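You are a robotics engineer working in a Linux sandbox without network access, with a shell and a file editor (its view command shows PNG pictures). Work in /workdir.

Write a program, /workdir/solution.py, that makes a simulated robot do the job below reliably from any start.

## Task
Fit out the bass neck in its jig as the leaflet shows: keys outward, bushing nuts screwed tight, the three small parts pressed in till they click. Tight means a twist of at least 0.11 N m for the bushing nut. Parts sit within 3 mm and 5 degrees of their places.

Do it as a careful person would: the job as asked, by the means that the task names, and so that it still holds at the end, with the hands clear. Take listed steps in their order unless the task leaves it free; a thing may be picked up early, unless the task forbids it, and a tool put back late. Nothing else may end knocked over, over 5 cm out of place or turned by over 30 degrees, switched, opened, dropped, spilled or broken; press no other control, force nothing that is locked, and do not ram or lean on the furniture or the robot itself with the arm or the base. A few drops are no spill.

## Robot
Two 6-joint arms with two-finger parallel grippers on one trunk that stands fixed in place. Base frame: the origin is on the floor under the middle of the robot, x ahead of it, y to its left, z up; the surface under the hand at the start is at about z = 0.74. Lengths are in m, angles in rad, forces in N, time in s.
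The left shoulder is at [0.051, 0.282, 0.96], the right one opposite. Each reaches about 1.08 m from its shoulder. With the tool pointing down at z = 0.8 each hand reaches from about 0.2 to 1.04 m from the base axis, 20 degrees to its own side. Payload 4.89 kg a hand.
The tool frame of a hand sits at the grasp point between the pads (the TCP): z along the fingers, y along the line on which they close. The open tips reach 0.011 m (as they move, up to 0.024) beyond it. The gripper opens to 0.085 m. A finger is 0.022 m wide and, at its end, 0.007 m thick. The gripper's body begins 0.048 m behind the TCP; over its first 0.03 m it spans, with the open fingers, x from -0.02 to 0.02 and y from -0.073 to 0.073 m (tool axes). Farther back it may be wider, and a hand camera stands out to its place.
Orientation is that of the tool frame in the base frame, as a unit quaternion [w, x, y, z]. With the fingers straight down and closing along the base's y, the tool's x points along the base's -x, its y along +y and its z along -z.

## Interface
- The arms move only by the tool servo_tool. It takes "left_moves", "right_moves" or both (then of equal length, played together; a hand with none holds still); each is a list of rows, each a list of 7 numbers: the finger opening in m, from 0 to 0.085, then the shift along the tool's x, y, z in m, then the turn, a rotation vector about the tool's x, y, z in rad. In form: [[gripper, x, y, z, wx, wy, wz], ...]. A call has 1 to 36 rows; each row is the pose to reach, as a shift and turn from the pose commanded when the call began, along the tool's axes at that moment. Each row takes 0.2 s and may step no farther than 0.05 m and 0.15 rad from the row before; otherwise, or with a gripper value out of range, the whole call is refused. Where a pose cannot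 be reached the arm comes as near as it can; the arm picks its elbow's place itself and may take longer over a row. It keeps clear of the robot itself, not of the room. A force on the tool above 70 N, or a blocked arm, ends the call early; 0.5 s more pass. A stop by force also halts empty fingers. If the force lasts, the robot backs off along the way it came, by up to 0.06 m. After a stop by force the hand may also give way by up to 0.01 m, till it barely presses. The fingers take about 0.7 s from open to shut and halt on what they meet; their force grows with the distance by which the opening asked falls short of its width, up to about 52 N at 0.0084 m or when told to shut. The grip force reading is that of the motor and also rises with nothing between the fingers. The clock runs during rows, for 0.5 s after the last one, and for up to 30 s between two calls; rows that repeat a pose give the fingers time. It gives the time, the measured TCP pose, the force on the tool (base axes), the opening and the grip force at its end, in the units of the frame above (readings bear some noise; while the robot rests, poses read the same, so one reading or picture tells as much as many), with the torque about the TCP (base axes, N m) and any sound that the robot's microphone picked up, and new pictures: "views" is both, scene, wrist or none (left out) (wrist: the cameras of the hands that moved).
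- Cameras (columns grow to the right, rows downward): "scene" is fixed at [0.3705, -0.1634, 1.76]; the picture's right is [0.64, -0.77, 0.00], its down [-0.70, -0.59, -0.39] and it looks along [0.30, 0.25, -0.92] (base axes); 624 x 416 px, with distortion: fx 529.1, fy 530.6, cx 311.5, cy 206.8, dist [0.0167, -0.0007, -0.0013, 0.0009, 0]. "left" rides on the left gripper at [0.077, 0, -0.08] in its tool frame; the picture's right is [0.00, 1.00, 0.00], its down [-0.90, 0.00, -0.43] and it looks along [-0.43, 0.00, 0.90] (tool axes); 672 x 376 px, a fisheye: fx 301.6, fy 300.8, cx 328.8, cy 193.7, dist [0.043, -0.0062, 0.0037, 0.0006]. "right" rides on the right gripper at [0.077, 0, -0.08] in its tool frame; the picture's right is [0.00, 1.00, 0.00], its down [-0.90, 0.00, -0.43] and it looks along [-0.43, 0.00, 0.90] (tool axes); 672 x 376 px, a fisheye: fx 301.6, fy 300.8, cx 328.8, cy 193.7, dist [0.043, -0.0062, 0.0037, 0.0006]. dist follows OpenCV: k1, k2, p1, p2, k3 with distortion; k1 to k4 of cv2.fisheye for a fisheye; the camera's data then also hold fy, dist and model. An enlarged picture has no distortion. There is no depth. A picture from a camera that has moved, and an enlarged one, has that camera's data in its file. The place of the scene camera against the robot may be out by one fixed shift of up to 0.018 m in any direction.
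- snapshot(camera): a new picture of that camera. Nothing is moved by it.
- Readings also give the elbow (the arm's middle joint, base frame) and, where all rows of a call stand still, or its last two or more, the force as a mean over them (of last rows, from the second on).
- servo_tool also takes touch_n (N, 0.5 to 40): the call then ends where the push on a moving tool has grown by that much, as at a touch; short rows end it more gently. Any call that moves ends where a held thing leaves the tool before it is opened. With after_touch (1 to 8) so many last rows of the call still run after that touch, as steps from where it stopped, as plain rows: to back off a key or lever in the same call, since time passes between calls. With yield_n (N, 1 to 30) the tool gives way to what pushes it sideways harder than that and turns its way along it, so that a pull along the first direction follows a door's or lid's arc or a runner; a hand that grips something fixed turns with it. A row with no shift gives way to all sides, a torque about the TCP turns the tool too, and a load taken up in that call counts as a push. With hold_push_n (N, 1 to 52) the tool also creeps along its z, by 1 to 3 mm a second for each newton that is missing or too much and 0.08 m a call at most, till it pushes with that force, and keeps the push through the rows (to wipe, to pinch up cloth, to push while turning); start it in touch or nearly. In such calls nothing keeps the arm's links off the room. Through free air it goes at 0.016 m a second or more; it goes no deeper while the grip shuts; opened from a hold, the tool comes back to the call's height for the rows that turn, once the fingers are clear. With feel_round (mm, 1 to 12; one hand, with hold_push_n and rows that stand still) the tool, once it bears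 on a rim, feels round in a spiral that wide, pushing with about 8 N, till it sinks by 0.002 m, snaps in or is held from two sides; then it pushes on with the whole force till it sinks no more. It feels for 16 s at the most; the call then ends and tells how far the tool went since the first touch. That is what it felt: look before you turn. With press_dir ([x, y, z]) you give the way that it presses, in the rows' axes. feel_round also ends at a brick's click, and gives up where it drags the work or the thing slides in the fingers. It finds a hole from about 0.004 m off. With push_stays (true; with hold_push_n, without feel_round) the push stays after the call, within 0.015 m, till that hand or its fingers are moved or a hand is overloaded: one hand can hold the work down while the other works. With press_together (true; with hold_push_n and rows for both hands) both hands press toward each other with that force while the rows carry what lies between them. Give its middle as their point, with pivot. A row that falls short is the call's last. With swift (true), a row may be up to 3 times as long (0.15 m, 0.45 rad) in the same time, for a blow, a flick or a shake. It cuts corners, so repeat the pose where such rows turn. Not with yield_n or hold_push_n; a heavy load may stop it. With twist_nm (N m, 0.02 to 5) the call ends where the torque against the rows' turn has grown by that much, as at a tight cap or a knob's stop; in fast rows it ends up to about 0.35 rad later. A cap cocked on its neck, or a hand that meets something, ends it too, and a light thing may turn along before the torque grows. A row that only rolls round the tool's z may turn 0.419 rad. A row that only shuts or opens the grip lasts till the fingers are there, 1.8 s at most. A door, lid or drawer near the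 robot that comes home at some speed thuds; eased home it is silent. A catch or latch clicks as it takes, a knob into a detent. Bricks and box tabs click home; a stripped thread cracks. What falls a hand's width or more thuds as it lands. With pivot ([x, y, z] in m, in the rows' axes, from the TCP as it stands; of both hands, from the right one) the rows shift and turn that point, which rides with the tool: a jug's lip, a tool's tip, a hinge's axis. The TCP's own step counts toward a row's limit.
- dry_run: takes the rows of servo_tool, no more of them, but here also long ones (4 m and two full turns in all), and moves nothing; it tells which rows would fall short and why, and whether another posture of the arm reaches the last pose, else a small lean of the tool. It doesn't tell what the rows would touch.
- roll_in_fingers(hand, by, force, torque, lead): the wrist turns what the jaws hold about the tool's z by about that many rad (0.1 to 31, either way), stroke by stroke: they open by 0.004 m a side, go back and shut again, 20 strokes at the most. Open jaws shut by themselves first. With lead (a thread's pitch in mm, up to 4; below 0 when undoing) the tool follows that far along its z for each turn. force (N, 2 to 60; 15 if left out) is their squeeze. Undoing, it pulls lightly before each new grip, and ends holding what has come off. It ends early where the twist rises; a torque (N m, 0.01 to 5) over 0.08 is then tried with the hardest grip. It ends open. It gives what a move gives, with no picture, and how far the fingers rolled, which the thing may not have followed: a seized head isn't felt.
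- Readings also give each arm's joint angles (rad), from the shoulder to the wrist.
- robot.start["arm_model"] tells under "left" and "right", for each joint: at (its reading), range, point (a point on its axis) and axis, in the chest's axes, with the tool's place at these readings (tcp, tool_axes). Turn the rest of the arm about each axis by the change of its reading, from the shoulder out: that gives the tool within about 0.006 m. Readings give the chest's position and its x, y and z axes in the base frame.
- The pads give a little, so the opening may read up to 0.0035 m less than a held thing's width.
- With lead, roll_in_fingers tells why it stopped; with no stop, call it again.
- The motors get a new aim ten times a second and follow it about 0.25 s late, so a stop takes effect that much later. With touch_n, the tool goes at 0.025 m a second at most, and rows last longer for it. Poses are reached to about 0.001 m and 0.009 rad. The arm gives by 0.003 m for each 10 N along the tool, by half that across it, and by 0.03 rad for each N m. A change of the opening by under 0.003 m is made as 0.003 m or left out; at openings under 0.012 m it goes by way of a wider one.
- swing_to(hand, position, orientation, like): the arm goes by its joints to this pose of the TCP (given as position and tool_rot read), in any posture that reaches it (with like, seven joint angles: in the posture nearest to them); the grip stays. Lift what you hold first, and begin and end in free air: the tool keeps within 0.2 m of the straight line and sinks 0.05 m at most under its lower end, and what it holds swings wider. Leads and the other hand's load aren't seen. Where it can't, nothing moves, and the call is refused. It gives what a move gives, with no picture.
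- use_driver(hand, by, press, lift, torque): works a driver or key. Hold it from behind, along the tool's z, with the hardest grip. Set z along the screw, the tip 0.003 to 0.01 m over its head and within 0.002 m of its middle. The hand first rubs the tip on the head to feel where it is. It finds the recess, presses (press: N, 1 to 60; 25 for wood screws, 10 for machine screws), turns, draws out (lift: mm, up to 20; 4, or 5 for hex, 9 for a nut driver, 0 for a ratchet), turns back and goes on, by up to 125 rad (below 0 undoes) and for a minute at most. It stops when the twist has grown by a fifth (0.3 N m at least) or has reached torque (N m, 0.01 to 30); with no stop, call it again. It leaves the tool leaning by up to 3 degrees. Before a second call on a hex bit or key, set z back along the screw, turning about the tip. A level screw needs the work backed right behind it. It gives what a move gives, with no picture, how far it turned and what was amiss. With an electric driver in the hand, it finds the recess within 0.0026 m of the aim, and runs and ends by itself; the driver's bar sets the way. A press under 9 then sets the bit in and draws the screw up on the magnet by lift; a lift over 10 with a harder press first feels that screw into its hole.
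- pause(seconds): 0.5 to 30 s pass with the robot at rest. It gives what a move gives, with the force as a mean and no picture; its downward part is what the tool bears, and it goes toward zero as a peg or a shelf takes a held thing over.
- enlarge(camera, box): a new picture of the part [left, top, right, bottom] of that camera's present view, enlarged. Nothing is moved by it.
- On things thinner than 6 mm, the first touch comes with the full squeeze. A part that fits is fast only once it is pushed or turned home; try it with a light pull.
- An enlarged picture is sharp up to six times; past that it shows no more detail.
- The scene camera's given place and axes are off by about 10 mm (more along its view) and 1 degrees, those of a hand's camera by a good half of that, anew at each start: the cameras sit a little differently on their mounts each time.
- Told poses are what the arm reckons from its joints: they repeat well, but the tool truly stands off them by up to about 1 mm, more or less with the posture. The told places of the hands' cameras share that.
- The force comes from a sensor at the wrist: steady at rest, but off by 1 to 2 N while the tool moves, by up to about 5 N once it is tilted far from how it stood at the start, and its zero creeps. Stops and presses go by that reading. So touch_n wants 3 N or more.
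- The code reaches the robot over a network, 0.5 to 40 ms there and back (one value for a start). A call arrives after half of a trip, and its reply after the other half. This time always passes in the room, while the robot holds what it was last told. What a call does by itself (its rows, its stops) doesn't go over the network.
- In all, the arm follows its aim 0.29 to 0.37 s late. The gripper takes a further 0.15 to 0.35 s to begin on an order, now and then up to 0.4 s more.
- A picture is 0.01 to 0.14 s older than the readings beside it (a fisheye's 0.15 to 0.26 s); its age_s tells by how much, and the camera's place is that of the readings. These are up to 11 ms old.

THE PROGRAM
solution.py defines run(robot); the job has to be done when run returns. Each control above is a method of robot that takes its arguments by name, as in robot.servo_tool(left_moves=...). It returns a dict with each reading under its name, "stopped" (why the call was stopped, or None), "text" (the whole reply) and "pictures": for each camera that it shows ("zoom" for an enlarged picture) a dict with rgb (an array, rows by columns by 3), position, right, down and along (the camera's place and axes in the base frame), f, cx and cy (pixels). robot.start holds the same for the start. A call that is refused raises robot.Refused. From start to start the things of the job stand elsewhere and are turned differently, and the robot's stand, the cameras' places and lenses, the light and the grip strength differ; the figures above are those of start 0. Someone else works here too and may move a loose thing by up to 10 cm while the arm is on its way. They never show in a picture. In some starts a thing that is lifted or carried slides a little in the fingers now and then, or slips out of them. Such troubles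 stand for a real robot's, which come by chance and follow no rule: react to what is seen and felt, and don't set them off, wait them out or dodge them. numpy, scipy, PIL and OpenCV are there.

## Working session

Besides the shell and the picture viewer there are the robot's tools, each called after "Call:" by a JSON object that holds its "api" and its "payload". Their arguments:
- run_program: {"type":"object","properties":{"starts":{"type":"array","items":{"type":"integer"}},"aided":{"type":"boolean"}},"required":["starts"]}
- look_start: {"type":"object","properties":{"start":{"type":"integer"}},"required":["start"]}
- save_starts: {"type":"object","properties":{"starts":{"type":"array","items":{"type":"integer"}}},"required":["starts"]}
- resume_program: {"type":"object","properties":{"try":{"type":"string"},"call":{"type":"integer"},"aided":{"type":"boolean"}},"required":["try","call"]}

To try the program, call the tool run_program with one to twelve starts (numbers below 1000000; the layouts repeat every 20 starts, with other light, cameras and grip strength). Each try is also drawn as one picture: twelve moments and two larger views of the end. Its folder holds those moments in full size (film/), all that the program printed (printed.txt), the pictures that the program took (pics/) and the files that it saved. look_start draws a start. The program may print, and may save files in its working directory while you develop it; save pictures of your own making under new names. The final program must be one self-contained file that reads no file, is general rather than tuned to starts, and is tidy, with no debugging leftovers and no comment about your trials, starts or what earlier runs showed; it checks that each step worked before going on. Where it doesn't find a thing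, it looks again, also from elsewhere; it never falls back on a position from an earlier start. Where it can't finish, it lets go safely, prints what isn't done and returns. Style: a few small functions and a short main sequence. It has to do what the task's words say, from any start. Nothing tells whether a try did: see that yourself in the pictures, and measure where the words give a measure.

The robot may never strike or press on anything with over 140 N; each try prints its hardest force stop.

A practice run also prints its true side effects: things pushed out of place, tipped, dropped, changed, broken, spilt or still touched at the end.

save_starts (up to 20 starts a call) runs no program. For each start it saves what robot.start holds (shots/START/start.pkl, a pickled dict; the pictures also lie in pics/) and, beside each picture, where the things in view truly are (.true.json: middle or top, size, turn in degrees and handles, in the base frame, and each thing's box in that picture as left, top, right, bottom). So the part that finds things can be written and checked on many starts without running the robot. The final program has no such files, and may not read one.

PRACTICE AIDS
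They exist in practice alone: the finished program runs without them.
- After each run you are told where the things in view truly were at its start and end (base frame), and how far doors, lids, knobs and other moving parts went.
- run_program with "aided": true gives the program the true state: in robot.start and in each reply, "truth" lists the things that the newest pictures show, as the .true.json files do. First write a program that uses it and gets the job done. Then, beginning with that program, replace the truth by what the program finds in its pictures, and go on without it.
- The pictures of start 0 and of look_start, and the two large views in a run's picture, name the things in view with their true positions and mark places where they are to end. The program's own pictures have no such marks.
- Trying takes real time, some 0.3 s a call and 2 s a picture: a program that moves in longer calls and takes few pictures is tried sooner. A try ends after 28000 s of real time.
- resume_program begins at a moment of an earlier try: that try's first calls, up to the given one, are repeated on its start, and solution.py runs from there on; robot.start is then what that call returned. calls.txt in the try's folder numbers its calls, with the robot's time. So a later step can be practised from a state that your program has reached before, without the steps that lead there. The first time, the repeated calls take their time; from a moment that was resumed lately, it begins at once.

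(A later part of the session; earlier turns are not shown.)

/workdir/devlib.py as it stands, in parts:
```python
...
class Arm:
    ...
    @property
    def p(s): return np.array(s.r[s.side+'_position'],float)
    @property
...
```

View /workdir/tmp/m.png

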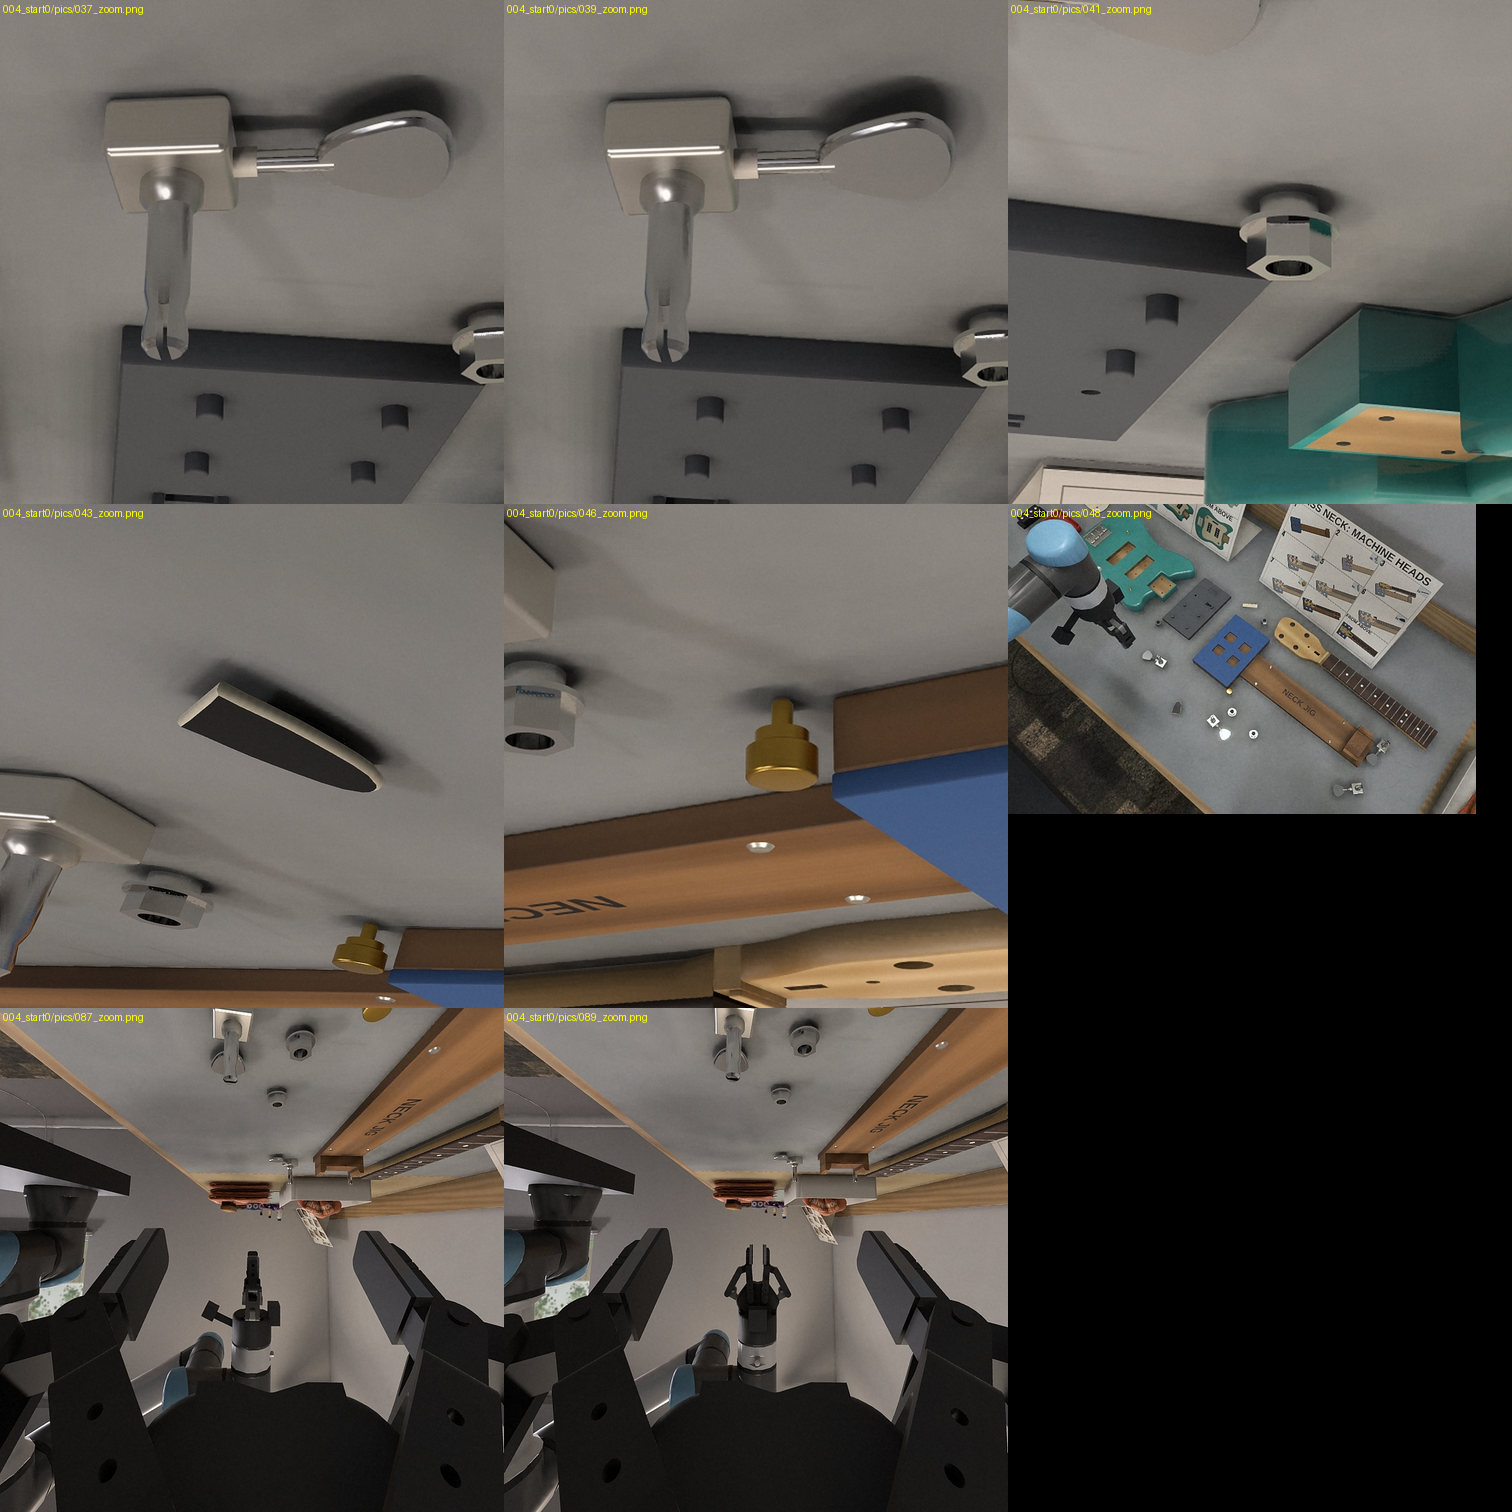

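```bash
cd /workdir; cat > eng.py <<'EOF'
import numpy as np, cv2
from scipy.spatial import ConvexHull
from scipy.spatial.transform import Rotation as Rot
from scipy.ndimage import map_coordinates
MM=1e-3
def rot(v): return Rot.from_rotvec(np.asarray(v,float)).as_matrix()
def pose(p=(0,0,0),R=None):
    T=np.eye(4); T[:3,3]=p
    if R is not None: T[:3,:3]=R
    return T
def apply(T,P): return np.asarray(P)@T[:3,:3].T+T[:3,3]
def delta(x): return pose(x[:3],rot(x[3:6]))
class View:
    def __init__(s,pic,tool,corr=np.zeros(6)):
        s.rgb=pic['rgb']; s.f=pic['f']; s.c=np.array([pic['cx'],pic['cy']]); s.tool=tool
        R=Rot.from_matrix(np.array([pic['right'],pic['down'],pic['along']]).T).as_matrix()
        s.told=pose(pic['position'],R); s.correct(corr)
        im=np.sqrt(s.rgb.astype(np.float32)+10)
        s.im=cv2.GaussianBlur(im,(0,0),0.8)
    def correct(s,x):
        Rt=s.tool[:3,:3]
        s.T=pose(s.told[:3,3]+Rt@x[:3],Rt@rot(x[3:])@Rt.T@s.told[:3,:3]); s.eye=s.T[:3,3]
    def project(s,P):
        v=(np.asarray(P)-s.eye)@s.T[:3,:3]
        return s.c+s.f*v[...,:2]/np.maximum(v[...,2:],1e-3)
    def ray(s,uv):
        uv=(np.asarray(uv,float)-s.c)/s.f
        return np.concatenate([uv,np.ones(uv.shape[:-1]+(1,))],-1)@s.T[:3,:3].T
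    def ground(s,uv,z):
        d=s.ray(uv); return s.eye+d*((z-s.eye[2])/d[...,2:])
def ortho(v,T,ex,ey,res):
    "picture on plane z=0 of T; rows = y descending"
    X,Y=np.meshgrid(np.arange(ex[0],ex[1],res),np.arange(ey[1],ey[0],-res))
    uv=v.project(apply(T,np.stack([X,Y,0*X],-1)*MM)).astype(np.float32)
    return cv2.remap(v.rgb,uv[...,0],uv[...,1],cv2.INTER_CUBIC)
def ruled(im,ex,ey,res,step=10):
    im=im.copy()
    for x in np.arange(np.ceil(ex[0]/step)*step,ex[1],step):
        u=int(round((x-ex[0])/res)); im[:,u:u+1]=(im[:,u:u+1]*.6+np.array([0,255,0])*.4); cv2.putText(im,'%g'%x,(u+1,10),0,.33,(255,255,0))
    for y in np.arange(np.ceil(ey[0]/step)*step,ey[1],step):
        u=int(round((ey[1]-y)/res)); im[u:u+1]=(im[u:u+1]*.6+np.array([0,255,0])*.4); cv2.putText(im,'%g'%y,(1,u-1),0,.33,(255,255,0))
    return im
def ring(r,n=24,at=(0,0),phase=0):
    a=(np.arange(n)+phase)*2*np.pi/n; return np.c_[r*np.cos(a),r*np.sin(a)]+at
def rect(x0,x1,y0,y1): return np.array([[x0,y0],[x1,y0],[x1,y1],[x0,y1]],float)
def level(o,z): return np.c_[o,np.full(len(o),z)]
def prism(o,z0,z1): return np.r_[level(o,z0),level(o,z1)]
def lathe(*prof): return np.concatenate([level(ring(r),z) for r,z in prof])
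class Shape:
    def __init__(s,solids,marks=(),pitch=1.5):
        s.planes=[]; E=[]
        s.points=np.concatenate(solids)*MM
        for pts in solids:
            h=ConvexHull(pts); s.planes.append(np.unique(h.equations.round(6),axis=0)*[1,1,1,MM])
            for i,(tri,nb) in enumerate(zip(h.simplices,h.neighbors)):
                for k,j in enumerate(nb):
                    n0,n1=h.equations[i,:3],h.equations[j,:3]
                    if j>i and n0@n1<0.9999: E.append((pts[tri[k-1]],pts[tri[k-2]],n0,n1,n0@n1<0.8))
        for m in marks:
            o,n=m if isinstance(m,tuple) else (m,np.array([0,0,1.]))
            for a,b in zip(o,np.roll(o,-1,0)) if len(o)>2 else [o]: E.append((a,b,n,n,True))
        rows=[]
        for a,b,n0,n1,sharp in E:
            L=np.linalg.norm(b-a); k=int(np.ceil(L/pitch))
            rows+=[[*(a+(b-a)*(i+.5)/k)*MM,*(b-a)/L,*n0,*n1,sharp,L/k*MM] for i in range(k)]
        s.E=np.array(rows)
    def hides(s,P,eye):
        d=eye-P; d/=np.linalg.norm(d,axis=1)[:,None]; hid=np.zeros(len(P),bool)
        for pl in s.planes:
            den=d@pl[:,:3].T; t=-(P@pl[:,:3].T+pl[:,3]+.1*MM)/np.where(abs(den)<1e-9,1e-9,den)
            hid|=np.where(den<0,t,0).max(1).clip(0)<np.where(den>=0,t,9).min(1)
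        return hid
    def edges(s,eye):
        E=s.E; d=eye-E[:,:3]; a=(d*E[:,6:9]).sum(1)>0; b=(d*E[:,9:12]).sum(1)>0
        E=E[np.where(E[:,12]>0,a|b,a^b)]
        return E[~s.hides(E[:,:3],eye)]
def outline(v,shape,T,others=()):
    E=shape.edges(apply(np.linalg.inv(T),v.eye)); P=apply(T,E[:,:3])
    ok=np.ones(len(P),bool)
    for sh,To in others:
        I=np.linalg.inv(To); ok&=~sh.hides(apply(I,P),apply(I,v.eye))
    uv=v.project(P); t=v.project(P+(E[:,3:6]@T[:3,:3].T)*E[:,13:])-uv
    w=np.linalg.norm(t,axis=1)+1e-9
    ok&=(uv>3).all(1)&(uv<np.array(v.rgb.shape[1::-1])-4).all(1)
    return E[ok],uv[ok],(t[:,::-1]*[1,-1]/w[:,None])[ok],w[ok]
def search(v,uv,n,reach):
    s=np.arange(-reach-1.5,reach+1.6,.5); t=n[:,::-1]*[1,-1]
    prof=0
    for o in (-1,0,1):
        g=(uv[:,None]+o*t[:,None]+n[:,None]*s[:,None]).astype(np.float32)
        prof=prof+cv2.remap(v.im,g[...,0],g[...,1],cv2.INTER_LINEAR,borderMode=cv2.BORDER_REPLICATE)/3
    g=np.linalg.norm(prof[:,4:]-prof[:,:-4],axis=2); s=s[2:-2]
    peak=(g[:,1:-1]>g[:,:-2])&(g[:,1:-1]>=g[:,2:])
    q=peak*np.minimum(g[:,1:-1],1.5)**.5*np.exp(-.5*(s[1:-1]/reach*1.3)**2)
    k=q.argmax(1)+1; i=np.arange(len(k)); a,b,c=g[i,k-1],g[i,k],g[i,k+1]
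    return s[k]+.25*(a-c)/np.minimum(a-2*b+c,-1e-6)*(q.max(1)>0),b*(q.max(1)>0)
def draw(v,shape,T,im=None,others=(),col=(255,0,255),k=1):
    im=cv2.resize(v.rgb,None,fx=k,fy=k,interpolation=cv2.INTER_CUBIC) if im is None else im
    E,uv,n,w=outline(v,shape,T,others)
    for p in uv: cv2.circle(im,tuple(int(round(16*((c+.5)*k-.5))) for c in p),10,col,-1,cv2.LINE_AA,4)
    return im
def save(name,ims,cols=2):
    h=max(i.shape[0] for i in ims); w=max(i.shape[1] for i in ims); rows=(len(ims)+cols-1)//cols
    M=np.zeros((h*rows,w*min(cols,len(ims)),3),np.uint8)
    for k,i in enumerate(ims): M[(k//cols)*h:(k//cols)*h+i.shape[0],(k%cols)*w:(k%cols)*w+i.shape[1]]=i
    cv2.imwrite(name,M[...,::-1])
EOF
cat > t1.py <<'EOF'
from eng import *
import pickle
P=pickle.load(open('runs/004_start0/pics.pkl','rb'))
V=[View(q,pose(q['tcp'],q['R'])) for q in P]
T=pose([0.72,0.155,0.766],rot([0,0,-np.pi/2]))
ex,ey=(-90,110),(-100,100)
save('tmp/m.png',[ruled(ortho(V[i],T,ex,ey,.3),ex,ey,.3) for i in (0,4)])
EOF
python3 t1.py
```

```text
(no output)
```

View /workdir/tmp/m.png

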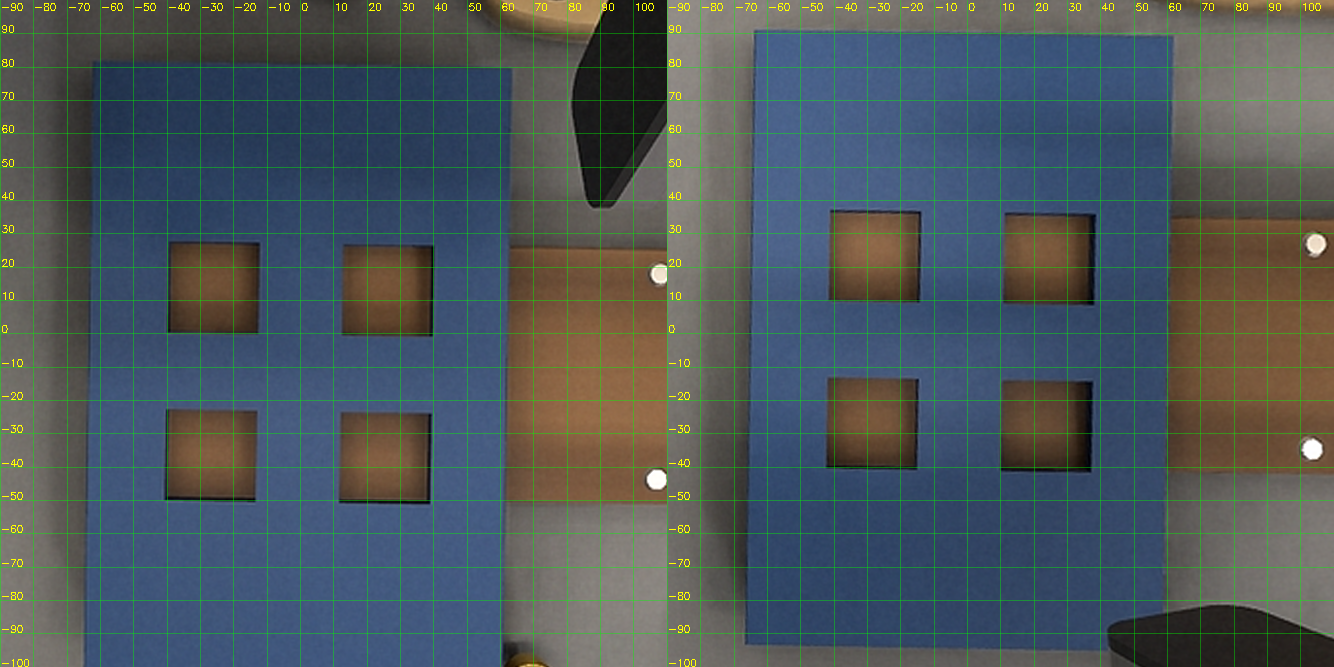

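```bash
cd /workdir; cat >> eng.py <<'EOF'
from scipy.optimize import least_squares
def matches(v,shape,T,reach,others=()):
    E,uv,n,w=outline(v,shape,T,others)
    if len(E)==0: return E[:,:3],uv,n,w
    d,g=search(v,uv,n,reach)
    return E[:,:3],uv+n*d[:,None],n,np.sqrt(np.minimum(g,.6)/.6*np.minimum(w,3)/3)
def refine(views,shape,T,free=(0,1,2,3,4,5),reaches=(8,5,3,2,2),others=()):
    free=list(free)
    for reach in reaches:
        M=[(v,*matches(v,shape,T,reach,others)) for v in views]
        def moved(x):
            d=np.zeros(6); d[free]=x; return pose(T[:3,3]+d[:3]*MM,rot(d[3:]*.02)@T[:3,:3])
        def res(x):
            U=moved(x); return np.concatenate([((v.project(apply(U,P))-uv)*n).sum(1)*w for v,P,uv,n,w in M]+[x*.05])
        T=moved(least_squares(res,np.zeros(len(free)),loss='cauchy',f_scale=reach/4,max_nfev=8).x)
    return T
EOF
cat > t2.py <<'EOF'
from eng import *
import pickle
P=pickle.load(open('runs/004_start0/pics.pkl','rb'))
V=[View(q,pose(q['tcp'],q['R'])) for q in P]
def plate(a=62.8,b=92,px=26,py=25,h=13.6,cx=0):
    return Shape([],[]) if 0 else Shape([prism(rect(-1,1,-1,1),-30,-29)],[level(rect(cx-a,cx+a,-b,b),0)]+[level(rect(sx*px-h,sx*px+h,sy*py-h,sy*py+h),0) for sx in(-1,1) for sy in (-1,1)],pitch=3)
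S=plate()
S.E=S.E[S.E[:,2]>-1e-3]
idx=[i for i,q in enumerate(P) if q['tag']=='jig']
T0=pose([0.715,0.157,0.766],rot([0,0,-np.pi/2]))
def blue(rgb):
    r=rgb.astype(float); return (r[...,2]-r[...,0])/(r.sum(2)+30)>.12
Ts={}
for i in idx:
    v=V[i]; o=blue(ortho(v,T0,(-110,110),(-130,130),1)).astype(np.float32)
    t=np.ones((184,126),np.float32)
    for sx in(-1,1):
        for sy in(-1,1): t[92+sy*25-13:92+sy*25+13,63+sx*26-13:63+sx*26+13]=-1
    r=cv2.matchTemplate(o,t,cv2.TM_CCORR); y,x=np.unravel_index(r.argmax(),r.shape)
    T=T0@pose([(x+63-110)*MM,(130-y-92)*MM,0])
    T=refine([v],S,T,(0,1,5),(10,6,4)); Ts[i]=refine([v],S,T,reaches=(4,3,2))
M={i:matches(V[i],S,Ts[i],2) for i in idx}
def warp(Pm,d):
    Q=Pm/MM; Q=Q.copy(); out=(abs(Q[:,0])>50)|(abs(Q[:,1])>50)
    c=np.sign(Q[:,:2])*[26,25]
    Q[out,:2]=Q[out,:2]*[d[0]/62.8,d[1]/92]+[d[5],0]
    Q[~out,:2]=((Q[:,:2]-c)*d[4]/13.6+np.sign(Q[:,:2])*d[2:4])[~out]
    return Q*MM
def res(x,show=False):
    T=pose(T0[:3,3]+x[:3]*MM,rot([0,0,x[3]*.01])@T0[:3,:3]); out=[]
    for i in idx:
        k=4 if P[i]['side']=='left' else 10
        V[i].correct(x[k:k+6]*[MM,MM,MM,.01,.01,.01]); Pm,uv,n,w=M[i]
        r=((V[i].project(apply(T,warp(Pm,x[16:])))-uv)*n).sum(1); out.append(r*w)
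        if show: print(i,P[i]['side'],'med',np.median(abs(r)).round(2),'shift px',np.linalg.lstsq(n[abs(r)<2],r[abs(r)<2],rcond=None)[0].round(2))
    return np.concatenate(out)
x=np.r_[np.zeros(16),62.8,92,26,25,13.6,0]
x=least_squares(res,x).x
x=least_squares(res,x,loss='cauchy',f_scale=.5).x
np.set_printoptions(suppress=True,precision=3)
print(x[:4],x[4:10],x[10:16],x[16:]); res(x,True)
pickle.dump((pose(T0[:3,3]+x[:3]*MM,rot([0,0,x[3]*.01])@T0[:3,:3]),{'left':x[4:10]*[MM,MM,MM,.01,.01,.01],'right':x[10:16]*[MM,MM,MM,.01,.01,.01]}),open('tmp/cal0.pkl','wb'))
for i in (1,20): print(V[i].tool[:3,:3].T@(V[i].told[:3,3]-V[i].tool[:3,3])*1000,V[i].tool[:3,:3].T@(V[i].eye-V[i].tool[:3,3])*1000)
EOF
time python3 t2.py
```

```text
[-1.351 -6.562 -2.323 -0.372] [-5.471 -4.313 -1.767  0.617  0.104 -1.096] [13.293 -6.144 -3.804 -2.092 -1.01  -0.897] [63.361 93.336 26.459 25.42  13.784 -0.401]
0 left med 0.31 shift px [-0.22 -0.01]
1 left med 0.22 shift px [0.08 0.04]
2 left med 0.27 shift px [ 0.18 -0.05]
3 left med 0.12 shift px [-0.07  0.03]
4 left med 0.23 shift px [-0.17  0.3 ]
5 left med 0.15 shift px [-0.11 -0.15]
6 left med 0.24 shift px [-0.05  0.09]
7 left med 0.21 shift px [-0.2  -0.01]
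8 left med 0.43 shift px [0.5  0.16]
9 left med 0.25 shift px [ 0.14 -0.21]
19 right med 0.22 shift px [0.08 0.11]
20 right med 0.93 shift px [0.64 0.68]
21 right med 1.46 shift px [-0.36 -0.54]
22 right med 1.29 shift px [-0.28 -0.04]
23 right med 3.52 shift px [-18.69 -10.45]
[ 75.423  -1.23  -79.805] [ 69.952  -5.543 -81.572]
[ 78.918  -0.348 -79.267] [ 92.211  -6.492 -83.071]
real	0m2.227s
user	0m2.926s
sys	0m0.248s
```

```bash
cd /workdir; sed -i "s/if q\['tag'\]=='jig'\]/if q['tag']=='jig' and i!=23]/" t2.py; python3 t2.py; cat >> t2.py <<'EOF'
save('tmp/m.png',[draw(V[i],S,Ts[i]) for i in (2,20)]+[V[23].rgb],3)
EOF
python3 t2.py >/dev/null
```

```text
[-1.354 -6.562 -2.367 -0.42 ] [-5.46  -4.295 -1.842  0.609  0.117 -1.055] [13.732 -5.369 -4.199 -1.871 -1.042 -0.66 ] [63.387 93.377 26.46  25.434 13.79  -0.376]
0 left med 0.31 shift px [-0.24  0.02]
1 left med 0.22 shift px [0.06 0.04]
2 left med 0.27 shift px [ 0.17 -0.06]
3 left med 0.12 shift px [-0.06  0.03]
4 left med 0.22 shift px [-0.15  0.34]
5 left med 0.15 shift px [-0.07 -0.14]
6 left med 0.24 shift px [-0.05  0.11]
7 left med 0.21 shift px [-0.2  -0.03]
8 left med 0.41 shift px [0.5  0.13]
9 left med 0.26 shift px [ 0.14 -0.23]
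19 right med 0.2 shift px [0.08 0.09]
20 right med 1.11 shift px [0.83 0.72]
21 right med 1.53 shift px [-0.52 -0.57]
22 right med 1.08 shift px [-0.21  0.13]
[ 75.423  -1.23  -79.805] [ 69.963  -5.524 -81.647]
[ 78.918  -0.348 -79.267] [ 92.65   -5.717 -83.466]
```

View /workdir/tmp/m.png

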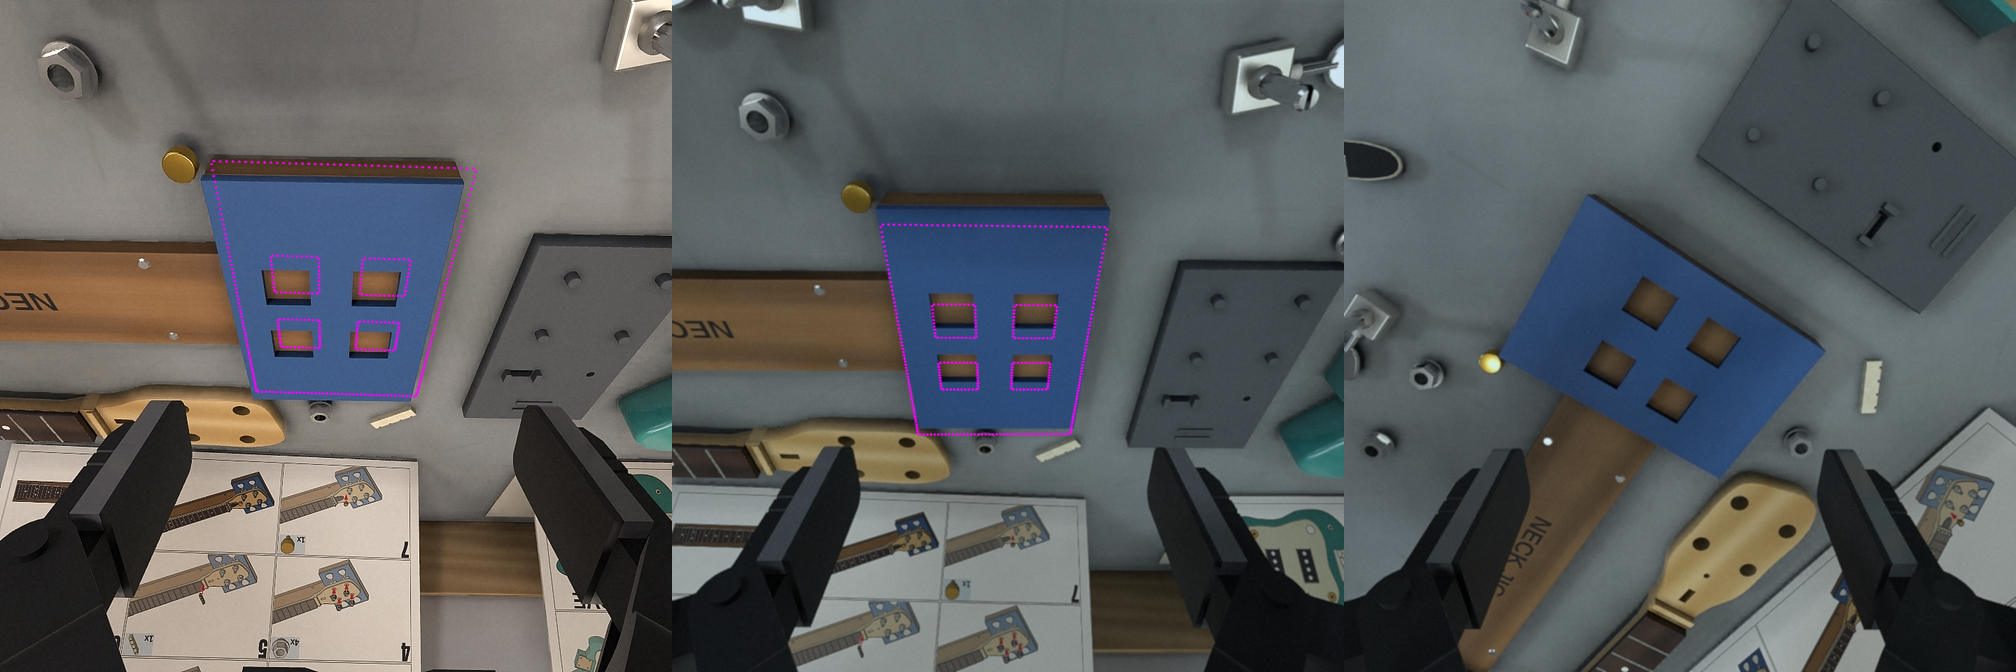

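```bash
cd /workdir; python3 - <<'EOF'
s=open('t2.py').read()
s=s.replace(" and i!=23]","]")
s=s.replace("o=blue(ortho(v,T0,(-110,110),(-130,130),1))","wb=np.median(v.rgb[:200].reshape(-1,3),0); o=blue(ortho(v,T0,(-110,110),(-130,130),1)/wb*100)")
s=s.replace("T=refine([v],S,T,(0,1,5),(10,6,4)); Ts[i]=refine([v],S,T,reaches=(4,3,2))","T=refine([v],S,T,(0,1,5),(10,6,4)); Ts[i]=refine([v],S,T,reaches=(6,5,4,3,2))")
s=s.replace("Pm,uv,n,w=M[i]\n","Pm,uv,n,w=M[i]; V[i].f=P[i]['f']*(1+FF*.01*x[22+(k>4)])\n")
s=s.replace("13.6,0]\n","13.6,0,0,0]\nimport sys; FF=float(sys.argv[1])\n")
s=s.replace("save('tmp/m.png'","#")
s=s.replace("M={i:","ims=[draw(V[i],S,Ts[i])[100:500,100:560] for i in (2,20,21,22,23,8)]; save('tmp/m.png',ims,3)\nM={i:")
open('t2.py','w').write(s)
EOF
python3 t2.py 1; python3 t2.py 0
```

```text
[-1.407 -6.542 -2.321 -0.837] [-6.058 -4.141 -0.681  0.503  0.136 -0.663] [ 18.722  -4.691 -12.866  -1.589  -1.187  -0.307] [63.612 93.669 26.551 25.52  13.826 -0.389 -0.878  2.824]
0 left med 0.28 shift px [-0.19  0.04]
1 left med 0.22 shift px [ 0.06 -0.01]
2 left med 0.34 shift px [ 0.18 -0.05]
3 left med 0.12 shift px [-0.11  0.  ]
4 left med 0.23 shift px [-0.16  0.3 ]
5 left med 0.16 shift px [-0.12 -0.2 ]
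6 left med 0.2 shift px [0.05 0.17]
7 left med 0.21 shift px [-0.22  0.01]
8 left med 0.34 shift px [0.44 0.16]
9 left med 0.21 shift px [ 0.13 -0.24]
19 right med 0.18 shift px [-0.01 -0.01]
20 right med 1.78 shift px [1.35 0.95]
21 right med 0.38 shift px [-0.64 -0.17]
22 right med 1.52 shift px [-0.18  0.25]
23 right med 4.01 shift px [-22.04 -12.59]
[ 75.423  -1.23  -79.805] [ 69.364  -5.371 -80.486]
[ 78.918  -0.348 -79.267] [ 97.64   -5.039 -92.133]
[-1.431 -6.538 -2.386 -0.973] [-5.146 -4.029 -2.59   0.494  0.135 -0.529] [14.487 -3.12  -7.185 -1.147 -0.666  0.051] [63.591 93.674 26.541 25.524 13.822 -0.382  0.     0.   ]
0 left med 0.28 shift px [-0.19  0.01]
1 left med 0.22 shift px [0.05 0.04]
2 left med 0.3 shift px [ 0.18 -0.04]
3 left med 0.14 shift px [-0.11  0.02]
4 left med 0.23 shift px [-0.16  0.33]
5 left med 0.14 shift px [-0.11 -0.14]
6 left med 0.28 shift px [0.1  0.11]
7 left med 0.23 shift px [-0.17 -0.  ]
8 left med 0.42 shift px [0.5  0.13]
9 left med 0.25 shift px [ 0.11 -0.21]
19 right med 0.18 shift px [0.06 0.02]
20 right med 2.04 shift px [1.68 0.94]
21 right med 0.36 shift px [-0.58 -0.11]
22 right med 1.28 shift px [ 0.03 -0.25]
23 right med 3.97 shift px [-30.92 -17.91]
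[ 75.423  -1.23  -79.805] [ 70.277  -5.259 -82.395]
[ 78.918  -0.348 -79.267] [ 93.404  -3.468 -86.452]
```

View /workdir/tmp/m.png

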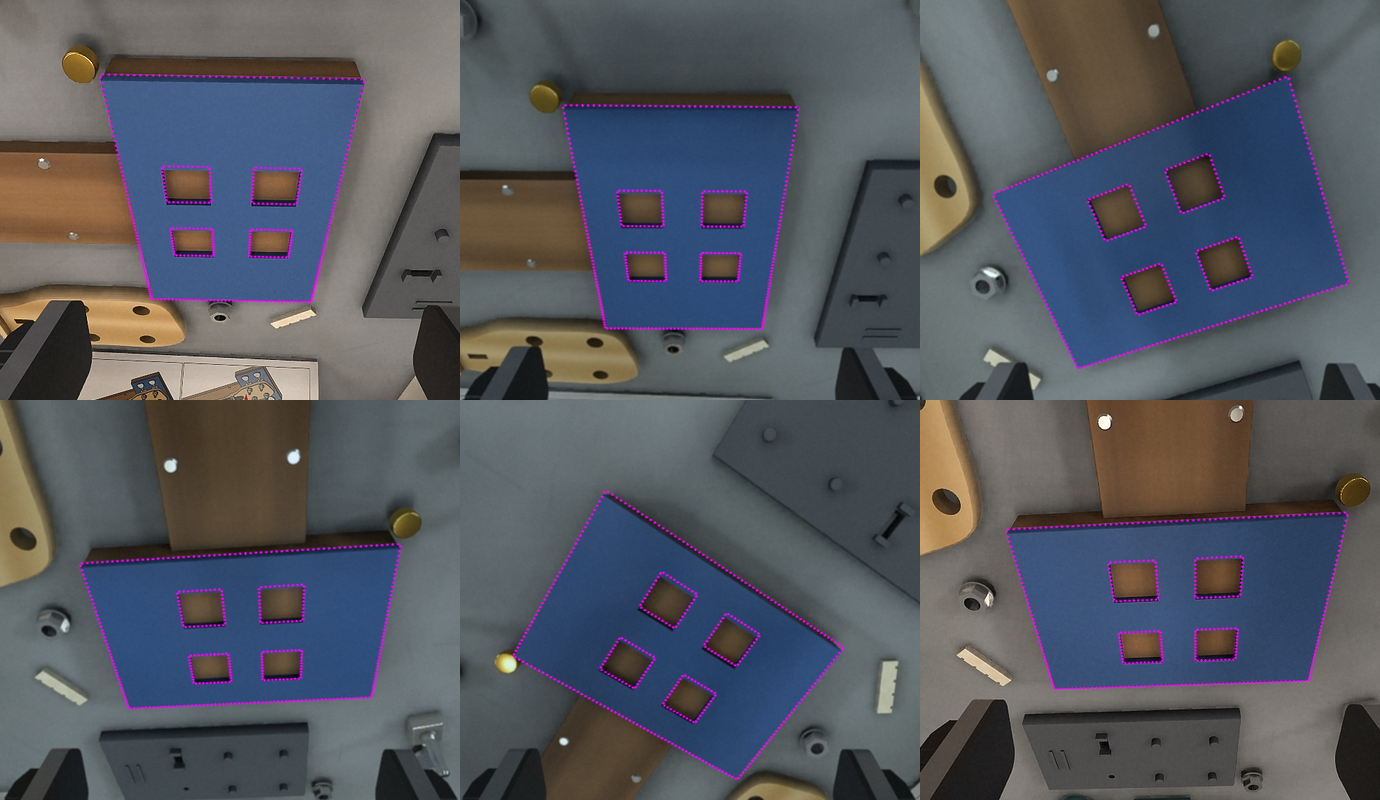

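```bash
cd /workdir; cat > mot.py <<'EOF'
from eng import *
DOWN=np.diag([-1.,1.,-1.]); UP=np.array([0,0,1.])
def yawed(a): return rot([0,0,a])
def wrap(a): return (a+np.pi)%(2*np.pi)-np.pi
def swing(a,b):
    w=np.cross(a,b); s=np.linalg.norm(w); return w/max(s,1e-9)*np.arctan2(s,a@b)
class Hand:
    def __init__(s,robot,side,shared):
        s.robot=robot; s.side=side; s.sh=shared; s.opening=.085; s.corr=np.zeros(6)
        m=robot.start['arm_model'][side]; k=[0,1,3,4,5,6]
        s.at,s.range,s.axes=(np.array(m[n])[k] for n in('at','range','axis'))
        c=np.array(robot.start['chest position']); s.joints=np.array(m['point'])[k]+c
        s.rest=pose(np.array(m['tcp'])+c,np.array(m['tool_axes']).T)
    def read(s,k): return np.array(s.sh['r'][s.side+'_'+k])
    @property
    def T(s): return pose(s.read('position'),Rot.from_quat(s.read('tool_rot'),scalar_first=True).as_matrix())
    def call(s,name,**kw):
        r=s.sh['r']=getattr(s.robot,name)(**kw)
        if r['stopped']: print('STOP',r['stopped'])
        return r
    def rows(s,rows,**kw): return s.call('servo_tool',**{s.side+'_moves':[[float(x) for x in r] for r in rows]},views='none',**kw)
    def fk(s,q):
        T=np.eye(4); P=[]; A=[]
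        for p,a,R in zip(s.joints,s.axes,rot(s.axes*(q-s.at)[:,None])):
            P.append(apply(T,p)); A.append(T[:3,:3]@a); T=T@pose(p-R@p,R)
        return T@s.rest,np.array(P),np.array(A)
    def heading(s,p):
        d=p[:2]-s.joints[0,:2]
        return np.arctan2(d[1],d[0])+np.sign(s.joints[0,1])*np.arcsin(min(1,.133/np.linalg.norm(d)))
    def angles(s,T):
        lean=swing(-UP,T[:3,2]); M=rot(-lean)@T[:3,:3]@DOWN; h=s.heading(T[:3,3]-.26*T[:3,2])
        return np.r_[T[:3,3],lean,h+wrap(np.arctan2(M[1,0],M[0,0])-h)]
    def ik(s,T):
        sg=np.sign(s.joints[0,1]); h=s.heading(T[:3,3]-.26*T[:3,2])
        q=np.array([-sg*h,.4,1.6,2.,1.57,sg*(s.angles(T)[6]-h)])
        for _ in range(25):
            F,P,A=s.fk(q); e=np.r_[T[:3,3]-F[:3,3],Rot.from_matrix(T[:3,:3]@F[:3,:3].T).as_rotvec()]
            if abs(e).max()<1e-3:
                return P if .35<q[2]<2.6 and .4<q[4]<2.74 and abs(q[5])<2.9 else None
            J=np.c_[np.cross(A,F[:3,3]-P),A].T
            d=J.T@np.linalg.solve(J@J.T+1e-4*np.eye(6),e); q=q+d/max(1,abs(d).max()/.5)
    def move(s,T,opening=None,step=.035,hold=0,**kw):
        if opening is not None: s.opening=opening
        a,b=s.angles(s.T),s.angles(T); d=b-a
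        n=int(np.ceil(1.5*max(np.linalg.norm(d[:3])/step,(np.linalg.norm(d[3:6])+abs(d[6]))/.14,.1)))
        t=np.arange(1,n+1)/n; t=np.r_[t*t*(3-2*t),np.ones(hold)]
        path=[pose(x[:3],rot(x[3:6])@yawed(x[6])@DOWN) for x in a+t[:,None]*d]
        base=s.T
        for k in range(0,len(path),20):
            rel=[np.linalg.inv(base)@P for P in path[k:k+20]]; base=path[k:k+20][-1]
            r=s.rows([[s.opening,*P[:3,3],*Rot.from_matrix(P[:3,:3]).as_rotvec()] for P in rel],**kw)
            if r['stopped']: break
        return r
    def err(s,T):
        return np.r_[(T[:3,3]-s.T[:3,3])*1000,Rot.from_matrix(T[:3,:3]@s.T[:3,:3].T).as_rotvec()*1000].round(1)
    def zoom(s,P,z):
        v=apply(np.linalg.inv(s.T@CAMERA),P)
        th=np.arctan2(np.hypot(v[0],v[1]),v[2])
        u=np.array([328.8,193.7])+301.6*th*(1+.043*th**2-.0062*th**4)*v[:2]/max(1e-9,np.hypot(v[0],v[1]))
        h=np.array([336/z,188/z]); u=np.clip(u,h,[672,376]-h)
        pic=s.robot.enlarge(camera=s.side,box=[int(x) for x in (*(u-h),*(u+h))])['pictures']['zoom']
        pic['tool']=s.T; pic['side']=s.side; pic['opening']=float(s.read('grip_width'))
        return pic
CAMERA=pose([.077,0,-.08],np.array([[0,1,0],[-.9026,0,-.4305],[-.4305,0,.9026]]).T)
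def look_pose(P,dist,yaw,elev):
    a=np.array([np.cos(elev)*np.cos(yaw),np.cos(elev)*np.sin(yaw),-np.sin(elev)])
    R=yawed(yaw)@rot([0,-(np.pi/2-elev-0.445),0])@DOWN
    return pose(np.array(P)-a*dist-R@CAMERA[:3,3],R)
def tool(p,yaw=0,tilt=0): return pose(p,yawed(yaw)@rot([0,-tilt,0])@DOWN)
EOF
cat > solution.py <<'EOF'
import sys, pickle
sys.path.insert(0,'/workdir')
from mot import *
def run(robot):
    sh={'r':robot.start}; L=Hand(robot,'left',sh); R=Hand(robot,'right',sh)
    np.set_printoptions(suppress=True,precision=4)
    R.move(tool([0.5,-0.5,1.05]))
    pics=[]
    def view(P,dist,yaw,elev,z,A=L,tag=''):
        T=look_pose(P,dist,yaw,np.radians(elev))
        if A.ik(T) is None: print('unreachable',tag,yaw,elev); return
        A.move(T,hold=2)
        e=A.err(T); A.call('pause',seconds=.5)
        q=A.zoom(np.array(P),z); q['tag']=tag; pics.append(q)
        print(len(pics)-1,tag,e,A.err(T))
    J=[0.715,0.155,0.765]
    for yaw,el,d in [(0,85,.25),(0,42,.28),(-1.5,50,.28),(-1.5,80,.25),(-2.6,75,.25),(0,75,.35),(1.5,80,.25),(1.5,50,.28),(0.7,60,0.25)]:
        view(J,d,yaw,el,1.9,tag='jig')
    H=[0.853,0.03,0.755]
    for yaw,el,d in [(0,70,.22),(0,40,.24),(-1.2,50,.24),(0.8,55,.24)]:
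        view(H,d,yaw,el,2.4,tag='head')
    for yaw,el,d in [(0,90,.22),(0,50,.22),(-1.4,45,.22),(2.0,70,.22)]:
        view([0.557,0.30,0.766],d,yaw,el,4.5,tag='tuner')
    for P,tag in [([0.645,0.37,0.748],'nut'),([0.498,0.157,0.744],'cover'),([0.617,0.079,0.749],'ret'),([0.861,0.208,0.743],'bone')]:
        for yaw,el in [(0,75),(-.9,35),(.9,35)]: view(P,.22,yaw,el,6,tag=tag)
    L.move(tool([0.45,0.2,0.9]))
    for w in (.085,.06,.04,.02,.0):
        L.move(tool([0.45,0.2,0.775]),opening=w,hold=4)
        L.move(tool([0.45,0.2,0.74]),step=.001,touch_n=3)
        L.call('pause',seconds=.5)
        print('touch',w,L.read('grip_width'),L.T[:3,3],L.read('contact_force'))
        L.move(tool([0.45,0.2,0.785]),hold=2)
    T=tool([0.47,0.22,0.82],.5)
    for k in range(5):
        L.move(T,hold=1); print('fine',L.err(T))
    for d in (.0002,.0005,-.0003,.001):
        p=L.T[:3,3]; L.rows([[0,d,d,d,0,0,d*5]]*2); print('step',d,(L.T[:3,:3].T@(L.T[:3,3]-p))*1000,L.err(T))
    L.move(tool([0.45,0.2,0.9]))
    for w in (.0,.02,.045,.085):
        L.move(L.T,opening=w,hold=5); q=L.zoom(L.T[:3,3],2.5); q['tag']='fingers'; pics.append(q)
    L.move(tool([0.45,0.55,1.05]))
    for yaw,el,d in [(0,50,.28),(0,65,.25),(1.5,50,.28),(2.4,65,.25),(-.6,60,.28),(0.7,70,.25)]:
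        view(J,d,yaw,el,1.9,A=R,tag='jig')
    for P,yaw,el in [([0.72,-0.22,0.77],0,80),([0.72,-0.22,0.77],0,40),([0.72,-0.22,0.77],1.4,45),([0.85,-0.3,0.76],0,70),([0.85,-0.3,0.76],1.4,35),([0.85,-0.12,0.76],0,70),([0.85,-0.12,0.76],0,35)]:
        view(P,.27,yaw,el,1.9,A=R,tag='heel')
    R.move(tool([0.62,-0.2,0.95]),opening=.02,hold=3)
    L.move(tool([0.62,0.1,0.9],-1.57,1.0),hold=3)
    q=L.zoom(np.array([0.62,-0.2,1.0]),2.2); q['tag']='hand'; q['other']=R.T; pics.append(q)
    R.move(tool([0.62,-0.2,0.95],1.57),hold=3)
    q=L.zoom(np.array([0.62,-0.2,1.0]),2.2); q['tag']='hand'; q['other']=R.T; pics.append(q)
    R.move(tool([0.62,-0.2,0.95],1.57),opening=.06,hold=5)
    q=L.zoom(np.array([0.62,-0.2,1.0]),2.2); q['tag']='hand'; q['other']=R.T; pics.append(q)
    pickle.dump(pics,open('pics.pkl','wb'))
EOF
python3 - <<'EOF'
import json,glob
seen=set()
for f in sorted(glob.glob('/workdir/shots/*/pics/*.true.json')):
    for t in json.load(open(f))['things']:
        if t['name'] not in seen: seen.add(t['name']); print({k:v for k,v in t.items() if k in('name','centre','size','yaw','foot_top_z')})
EOF
```

```text
{'name': 'bass neck', 'centre': [0.852, -0.143, 0.752], 'size': [0.504, 0.081, 0.025], 'yaw': -92.0, 'foot_top_z': [0.74, 0.765]}
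{'name': 'machine head', 'centre': [0.557, 0.3, 0.766], 'size': [0.03, 0.072, 0.053], 'yaw': 11.0, 'foot_top_z': [0.74, 0.793]}
{'name': 'bushing nut', 'centre': [0.58, 0.039, 0.748], 'size': [0.022, 0.022, 0.016], 'yaw': -167.0, 'foot_top_z': [0.74, 0.755]}
{'name': 'string nut', 'centre': [0.861, 0.208, 0.743], 'size': [0.006, 0.043, 0.011], 'yaw': -142.0, 'foot_top_z': [0.74, 0.746]}
{'name': 'truss rod cover', 'centre': [0.498, 0.157, 0.744], 'size': [0.034, 0.022, 0.008], 'yaw': -152.0, 'foot_top_z': [0.74, 0.748]}
{'name': 'string retainer', 'centre': [0.617, 0.079, 0.749], 'size': [0.016, 0.016, 0.019], 'yaw': -111.0, 'foot_top_z': [0.74, 0.759]}
{'name': 'parts board', 'centre': [0.755, 0.321, 0.749], 'size': [0.104, 0.184, 0.019], 'yaw': -90.0, 'foot_top_z': [0.74, 0.759]}
{'name': 'bass neck leaflet', 'centre': [0.926, -0.204, 0.879], 'size': [0.42, 0.17, 0.277], 'yaw': -95.0, 'foot_top_z': [0.74, 1.017]}
{'name': 'orange t-shirt', 'centre': [0.678, -0.726, 0.776]}
{'name': 'white tub', 'centre': [0.675, -0.735, 0.775], 'size': [0.31, 0.235, 0.07], 'yaw': -90.0, 'foot_top_z': [0.74, 0.81]}
{'name': 'bass body', 'centre': [0.586, 0.427, 0.767], 'size': [0.352, 0.264, 0.054], 'yaw': -90.0, 'foot_top_z': [0.74, 0.794]}
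{'name': 'sticker roll', 'centre': [0.505, -0.74, 0.814], 'size': [0.051, 0.051, 0.024], 'yaw': -90.0, 'foot_top_z': [0.802, 0.826]}
{'name': 'bass body leaflet', 'centre': [0.874, 0.52, 0.879], 'size': [0.42, 0.17, 0.277], 'yaw': -90.0, 'foot_top_z': [0.74, 1.017]}
```

Call:
{"api": "run_program", "payload": {"starts": [0], "aided": true}}

```text
start 0: the program ran to its end; ended at 356 s after 195 calls; force stops 0; side effects: none; picture: runs/005_start0/film.png
truly, at the start (base frame, m): bass neck middle [0.852, -0.143, 0.752], turned -92.0 degrees; machine head middle [0.557, 0.3, 0.766], turned 11.0 degrees; machine head middle [0.527, 0.037, 0.766], turned 172.0 degrees; machine head middle [0.733, -0.308, 0.766], turned 85.0 degrees; machine head middle [0.612, -0.299, 0.766], turned 46.0 degrees; bushing nut middle [0.58, 0.039, 0.748], turned -167.0 degrees; bushing nut middle [0.645, 0.37, 0.748], turned -40.0 degrees; bushing nut middle [0.844, 0.142, 0.748], turned -134.0 degrees; bushing nut middle [0.571, -0.04, 0.748], turned -160.0 degrees; string nut middle [0.861, 0.208, 0.743], turned -142.0 degrees; truss rod cover middle [0.498, 0.157, 0.744], turned -152.0 degrees; string retainer middle [0.617, 0.079, 0.749], turned -111.0 degrees; parts board middle [0.755, 0.321, 0.749], turned -90.0 degrees
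truly, at the end (base frame, m): bass neck middle [0.852, -0.143, 0.752], turned -92.0 degrees; machine head middle [0.557, 0.3, 0.766], turned 11.0 degrees; machine head middle [0.527, 0.037, 0.766], turned 172.0 degrees; machine head middle [0.733, -0.308, 0.766], turned 85.0 degrees; machine head middle [0.612, -0.299, 0.766], turned 46.0 degrees; bushing nut middle [0.58, 0.039, 0.748], turned -167.0 degrees; bushing nut middle [0.645, 0.37, 0.748], turned -40.0 degrees; bushing nut middle [0.844, 0.142, 0.748], turned -134.0 degrees; bushing nut middle [0.571, -0.04, 0.748], turned -160.0 degrees; string nut middle [0.861, 0.208, 0.743], turned -142.0 degrees; truss rod cover middle [0.498, 0.157, 0.744], turned -152.0 degrees; string retainer middle [0.617, 0.079, 0.749], turned -111.0 degrees; parts board middle [0.755, 0.321, 0.749], turned -90.0 degrees; bass neck leaflet middle [1.017, 0.029, 0.879], turned -94.0 degrees
0.5 -5.1  2.2 -4.5]
STOP stopped in row 17 (left hand): the force on the tool changed by as much as was asked; the commanded pose now lies on the row's line, as far along as the tool got
touch 0.085 0.085 [0.4503 0.2    0.7509] [-0.2 -0.4  0.6]
STOP stopped in row 7 (left hand): the force on the tool changed by as much as was asked; the commanded pose now lies on the row's line, as far along as the tool got
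touch 0.06 0.0605 [0.4496 0.2    0.7589] [-0.7 -0.2  0.6]
STOP stopped in row 4 (left hand): the force on the tool changed by as much as was asked; the commanded pose now lies on the row's line, as far along as the tool got
touch 0.04 0.0406 [0.4503 0.1999 0.7623] [-0.2 -0.2  0.1]
STOP stopped in row 20 (left hand): the force on the tool changed by as much as was asked; the commanded pose now lies on the row's line, as far along as the tool got
touch 0.02 0.0203 [0.4502 0.1995 0.7642] [-0.4 -0.6  0.3]
STOP stopped in row 3 (left hand): the force on the tool changed by as much as was asked; the commanded pose now lies on the row's line, as far along as the tool got
touch 0.0 0.0 [0.4505 0.1997 0.7638] [-0.3 -0.2  0.5]
fine [-0.5 -0.2  0.1 -2.9 -4.9  2.8]
fine [0.4 0.2 0.1 3.9 1.  4.7]
fine [-0.3 -0.1  0.2  3.9  1.  -7.4]
fine [-0.4  0.   0.2 -2.9 -4.9  4.7]
fine [ 0.7 -0.2 -0.3 -2.9  3.4 -3. ]
step 0.0002 [-0.0872 -0.0483  0.1003] [ 0.6 -0.2 -0.2 -2.9  3.4 -3. ]
step 0.0005 [0.7332 0.7446 0.3975] [ 1.6 -0.5  0.2 -2.9  3.4 -3. ]
step -0.0003 [0. 0. 0.] [ 1.6 -0.5  0.2 -2.9  3.4 -3. ]
step 0.001 [1.1982 0.5266 0.8927] [ 2.9 -0.4  1.1 -3.4  5.3  7.1]
32 jig [ 0.6  0.3  0.2  0.3 -0.5 -2. ] [ 0.5  0.3  0.1  0.3 -0.5 -2. ]
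33 jig [ 0.5 -0.5  0.  -2.   0.7 -4. ] [ 0.5 -0.6 -0.1 -2.   2.7 -4. ]
34 jig [ 0.2  0.5  0.3 -2.6 -4.5  9.9] [ 0.1  0.5  0.3 -2.6 -4.5  9.9]
35 jig [ 0.3 -0.1  0.1  5.2  0.  -5.1] [ 0.3 -0.1  0.   5.2  0.  -5.1]
36 jig [-0.1 -0.4  0.4  1.   0.6 -0.8] [-0.1 -0.4  0.4  1.   0.6 -0.8]
37 jig [-0.   0.3 -0.2  0.3  2.3 -1.2] [-0.   0.3 -0.2  0.3  2.3 -1.2]
38 heel [0.7 0.  0.6 0.5 1.7 4. ] [ 0.7 -0.1  0.6  0.5  1.7  4. ]
39 heel [ 0.3  0.3 -0.4  0.4 -4.6 -2. ] [ 0.3  0.3 -0.4  0.4 -4.6 -2. ]
40 heel [-0.2  0.1  0.3 -1.6  5.3 -0.3] [-0.2  0.1  0.3 -1.6  5.3 -0.3]
41 heel [ 0.5 -0.2  0.4  4.2 -4.1  3.8] [ 0.5 -0.2  0.4  4.2 -4.1  3.8]
42 heel [-0.6  0.5 -0.2 -6.4 -4.3 -2.3] [-0.6  0.5 -0.2 -6.4 -4.3 -2.3]
43 heel [ 0.  -0.7  1.  -2.   1.9  0.1] [ 0.  -0.7  0.9 -2.   1.9  0.1]
44 heel [ 0.3  0.1 -0.1  1.   2.7 -3.9] [ 0.2  0.1 -0.1  1.   2.7 -3.9]
```

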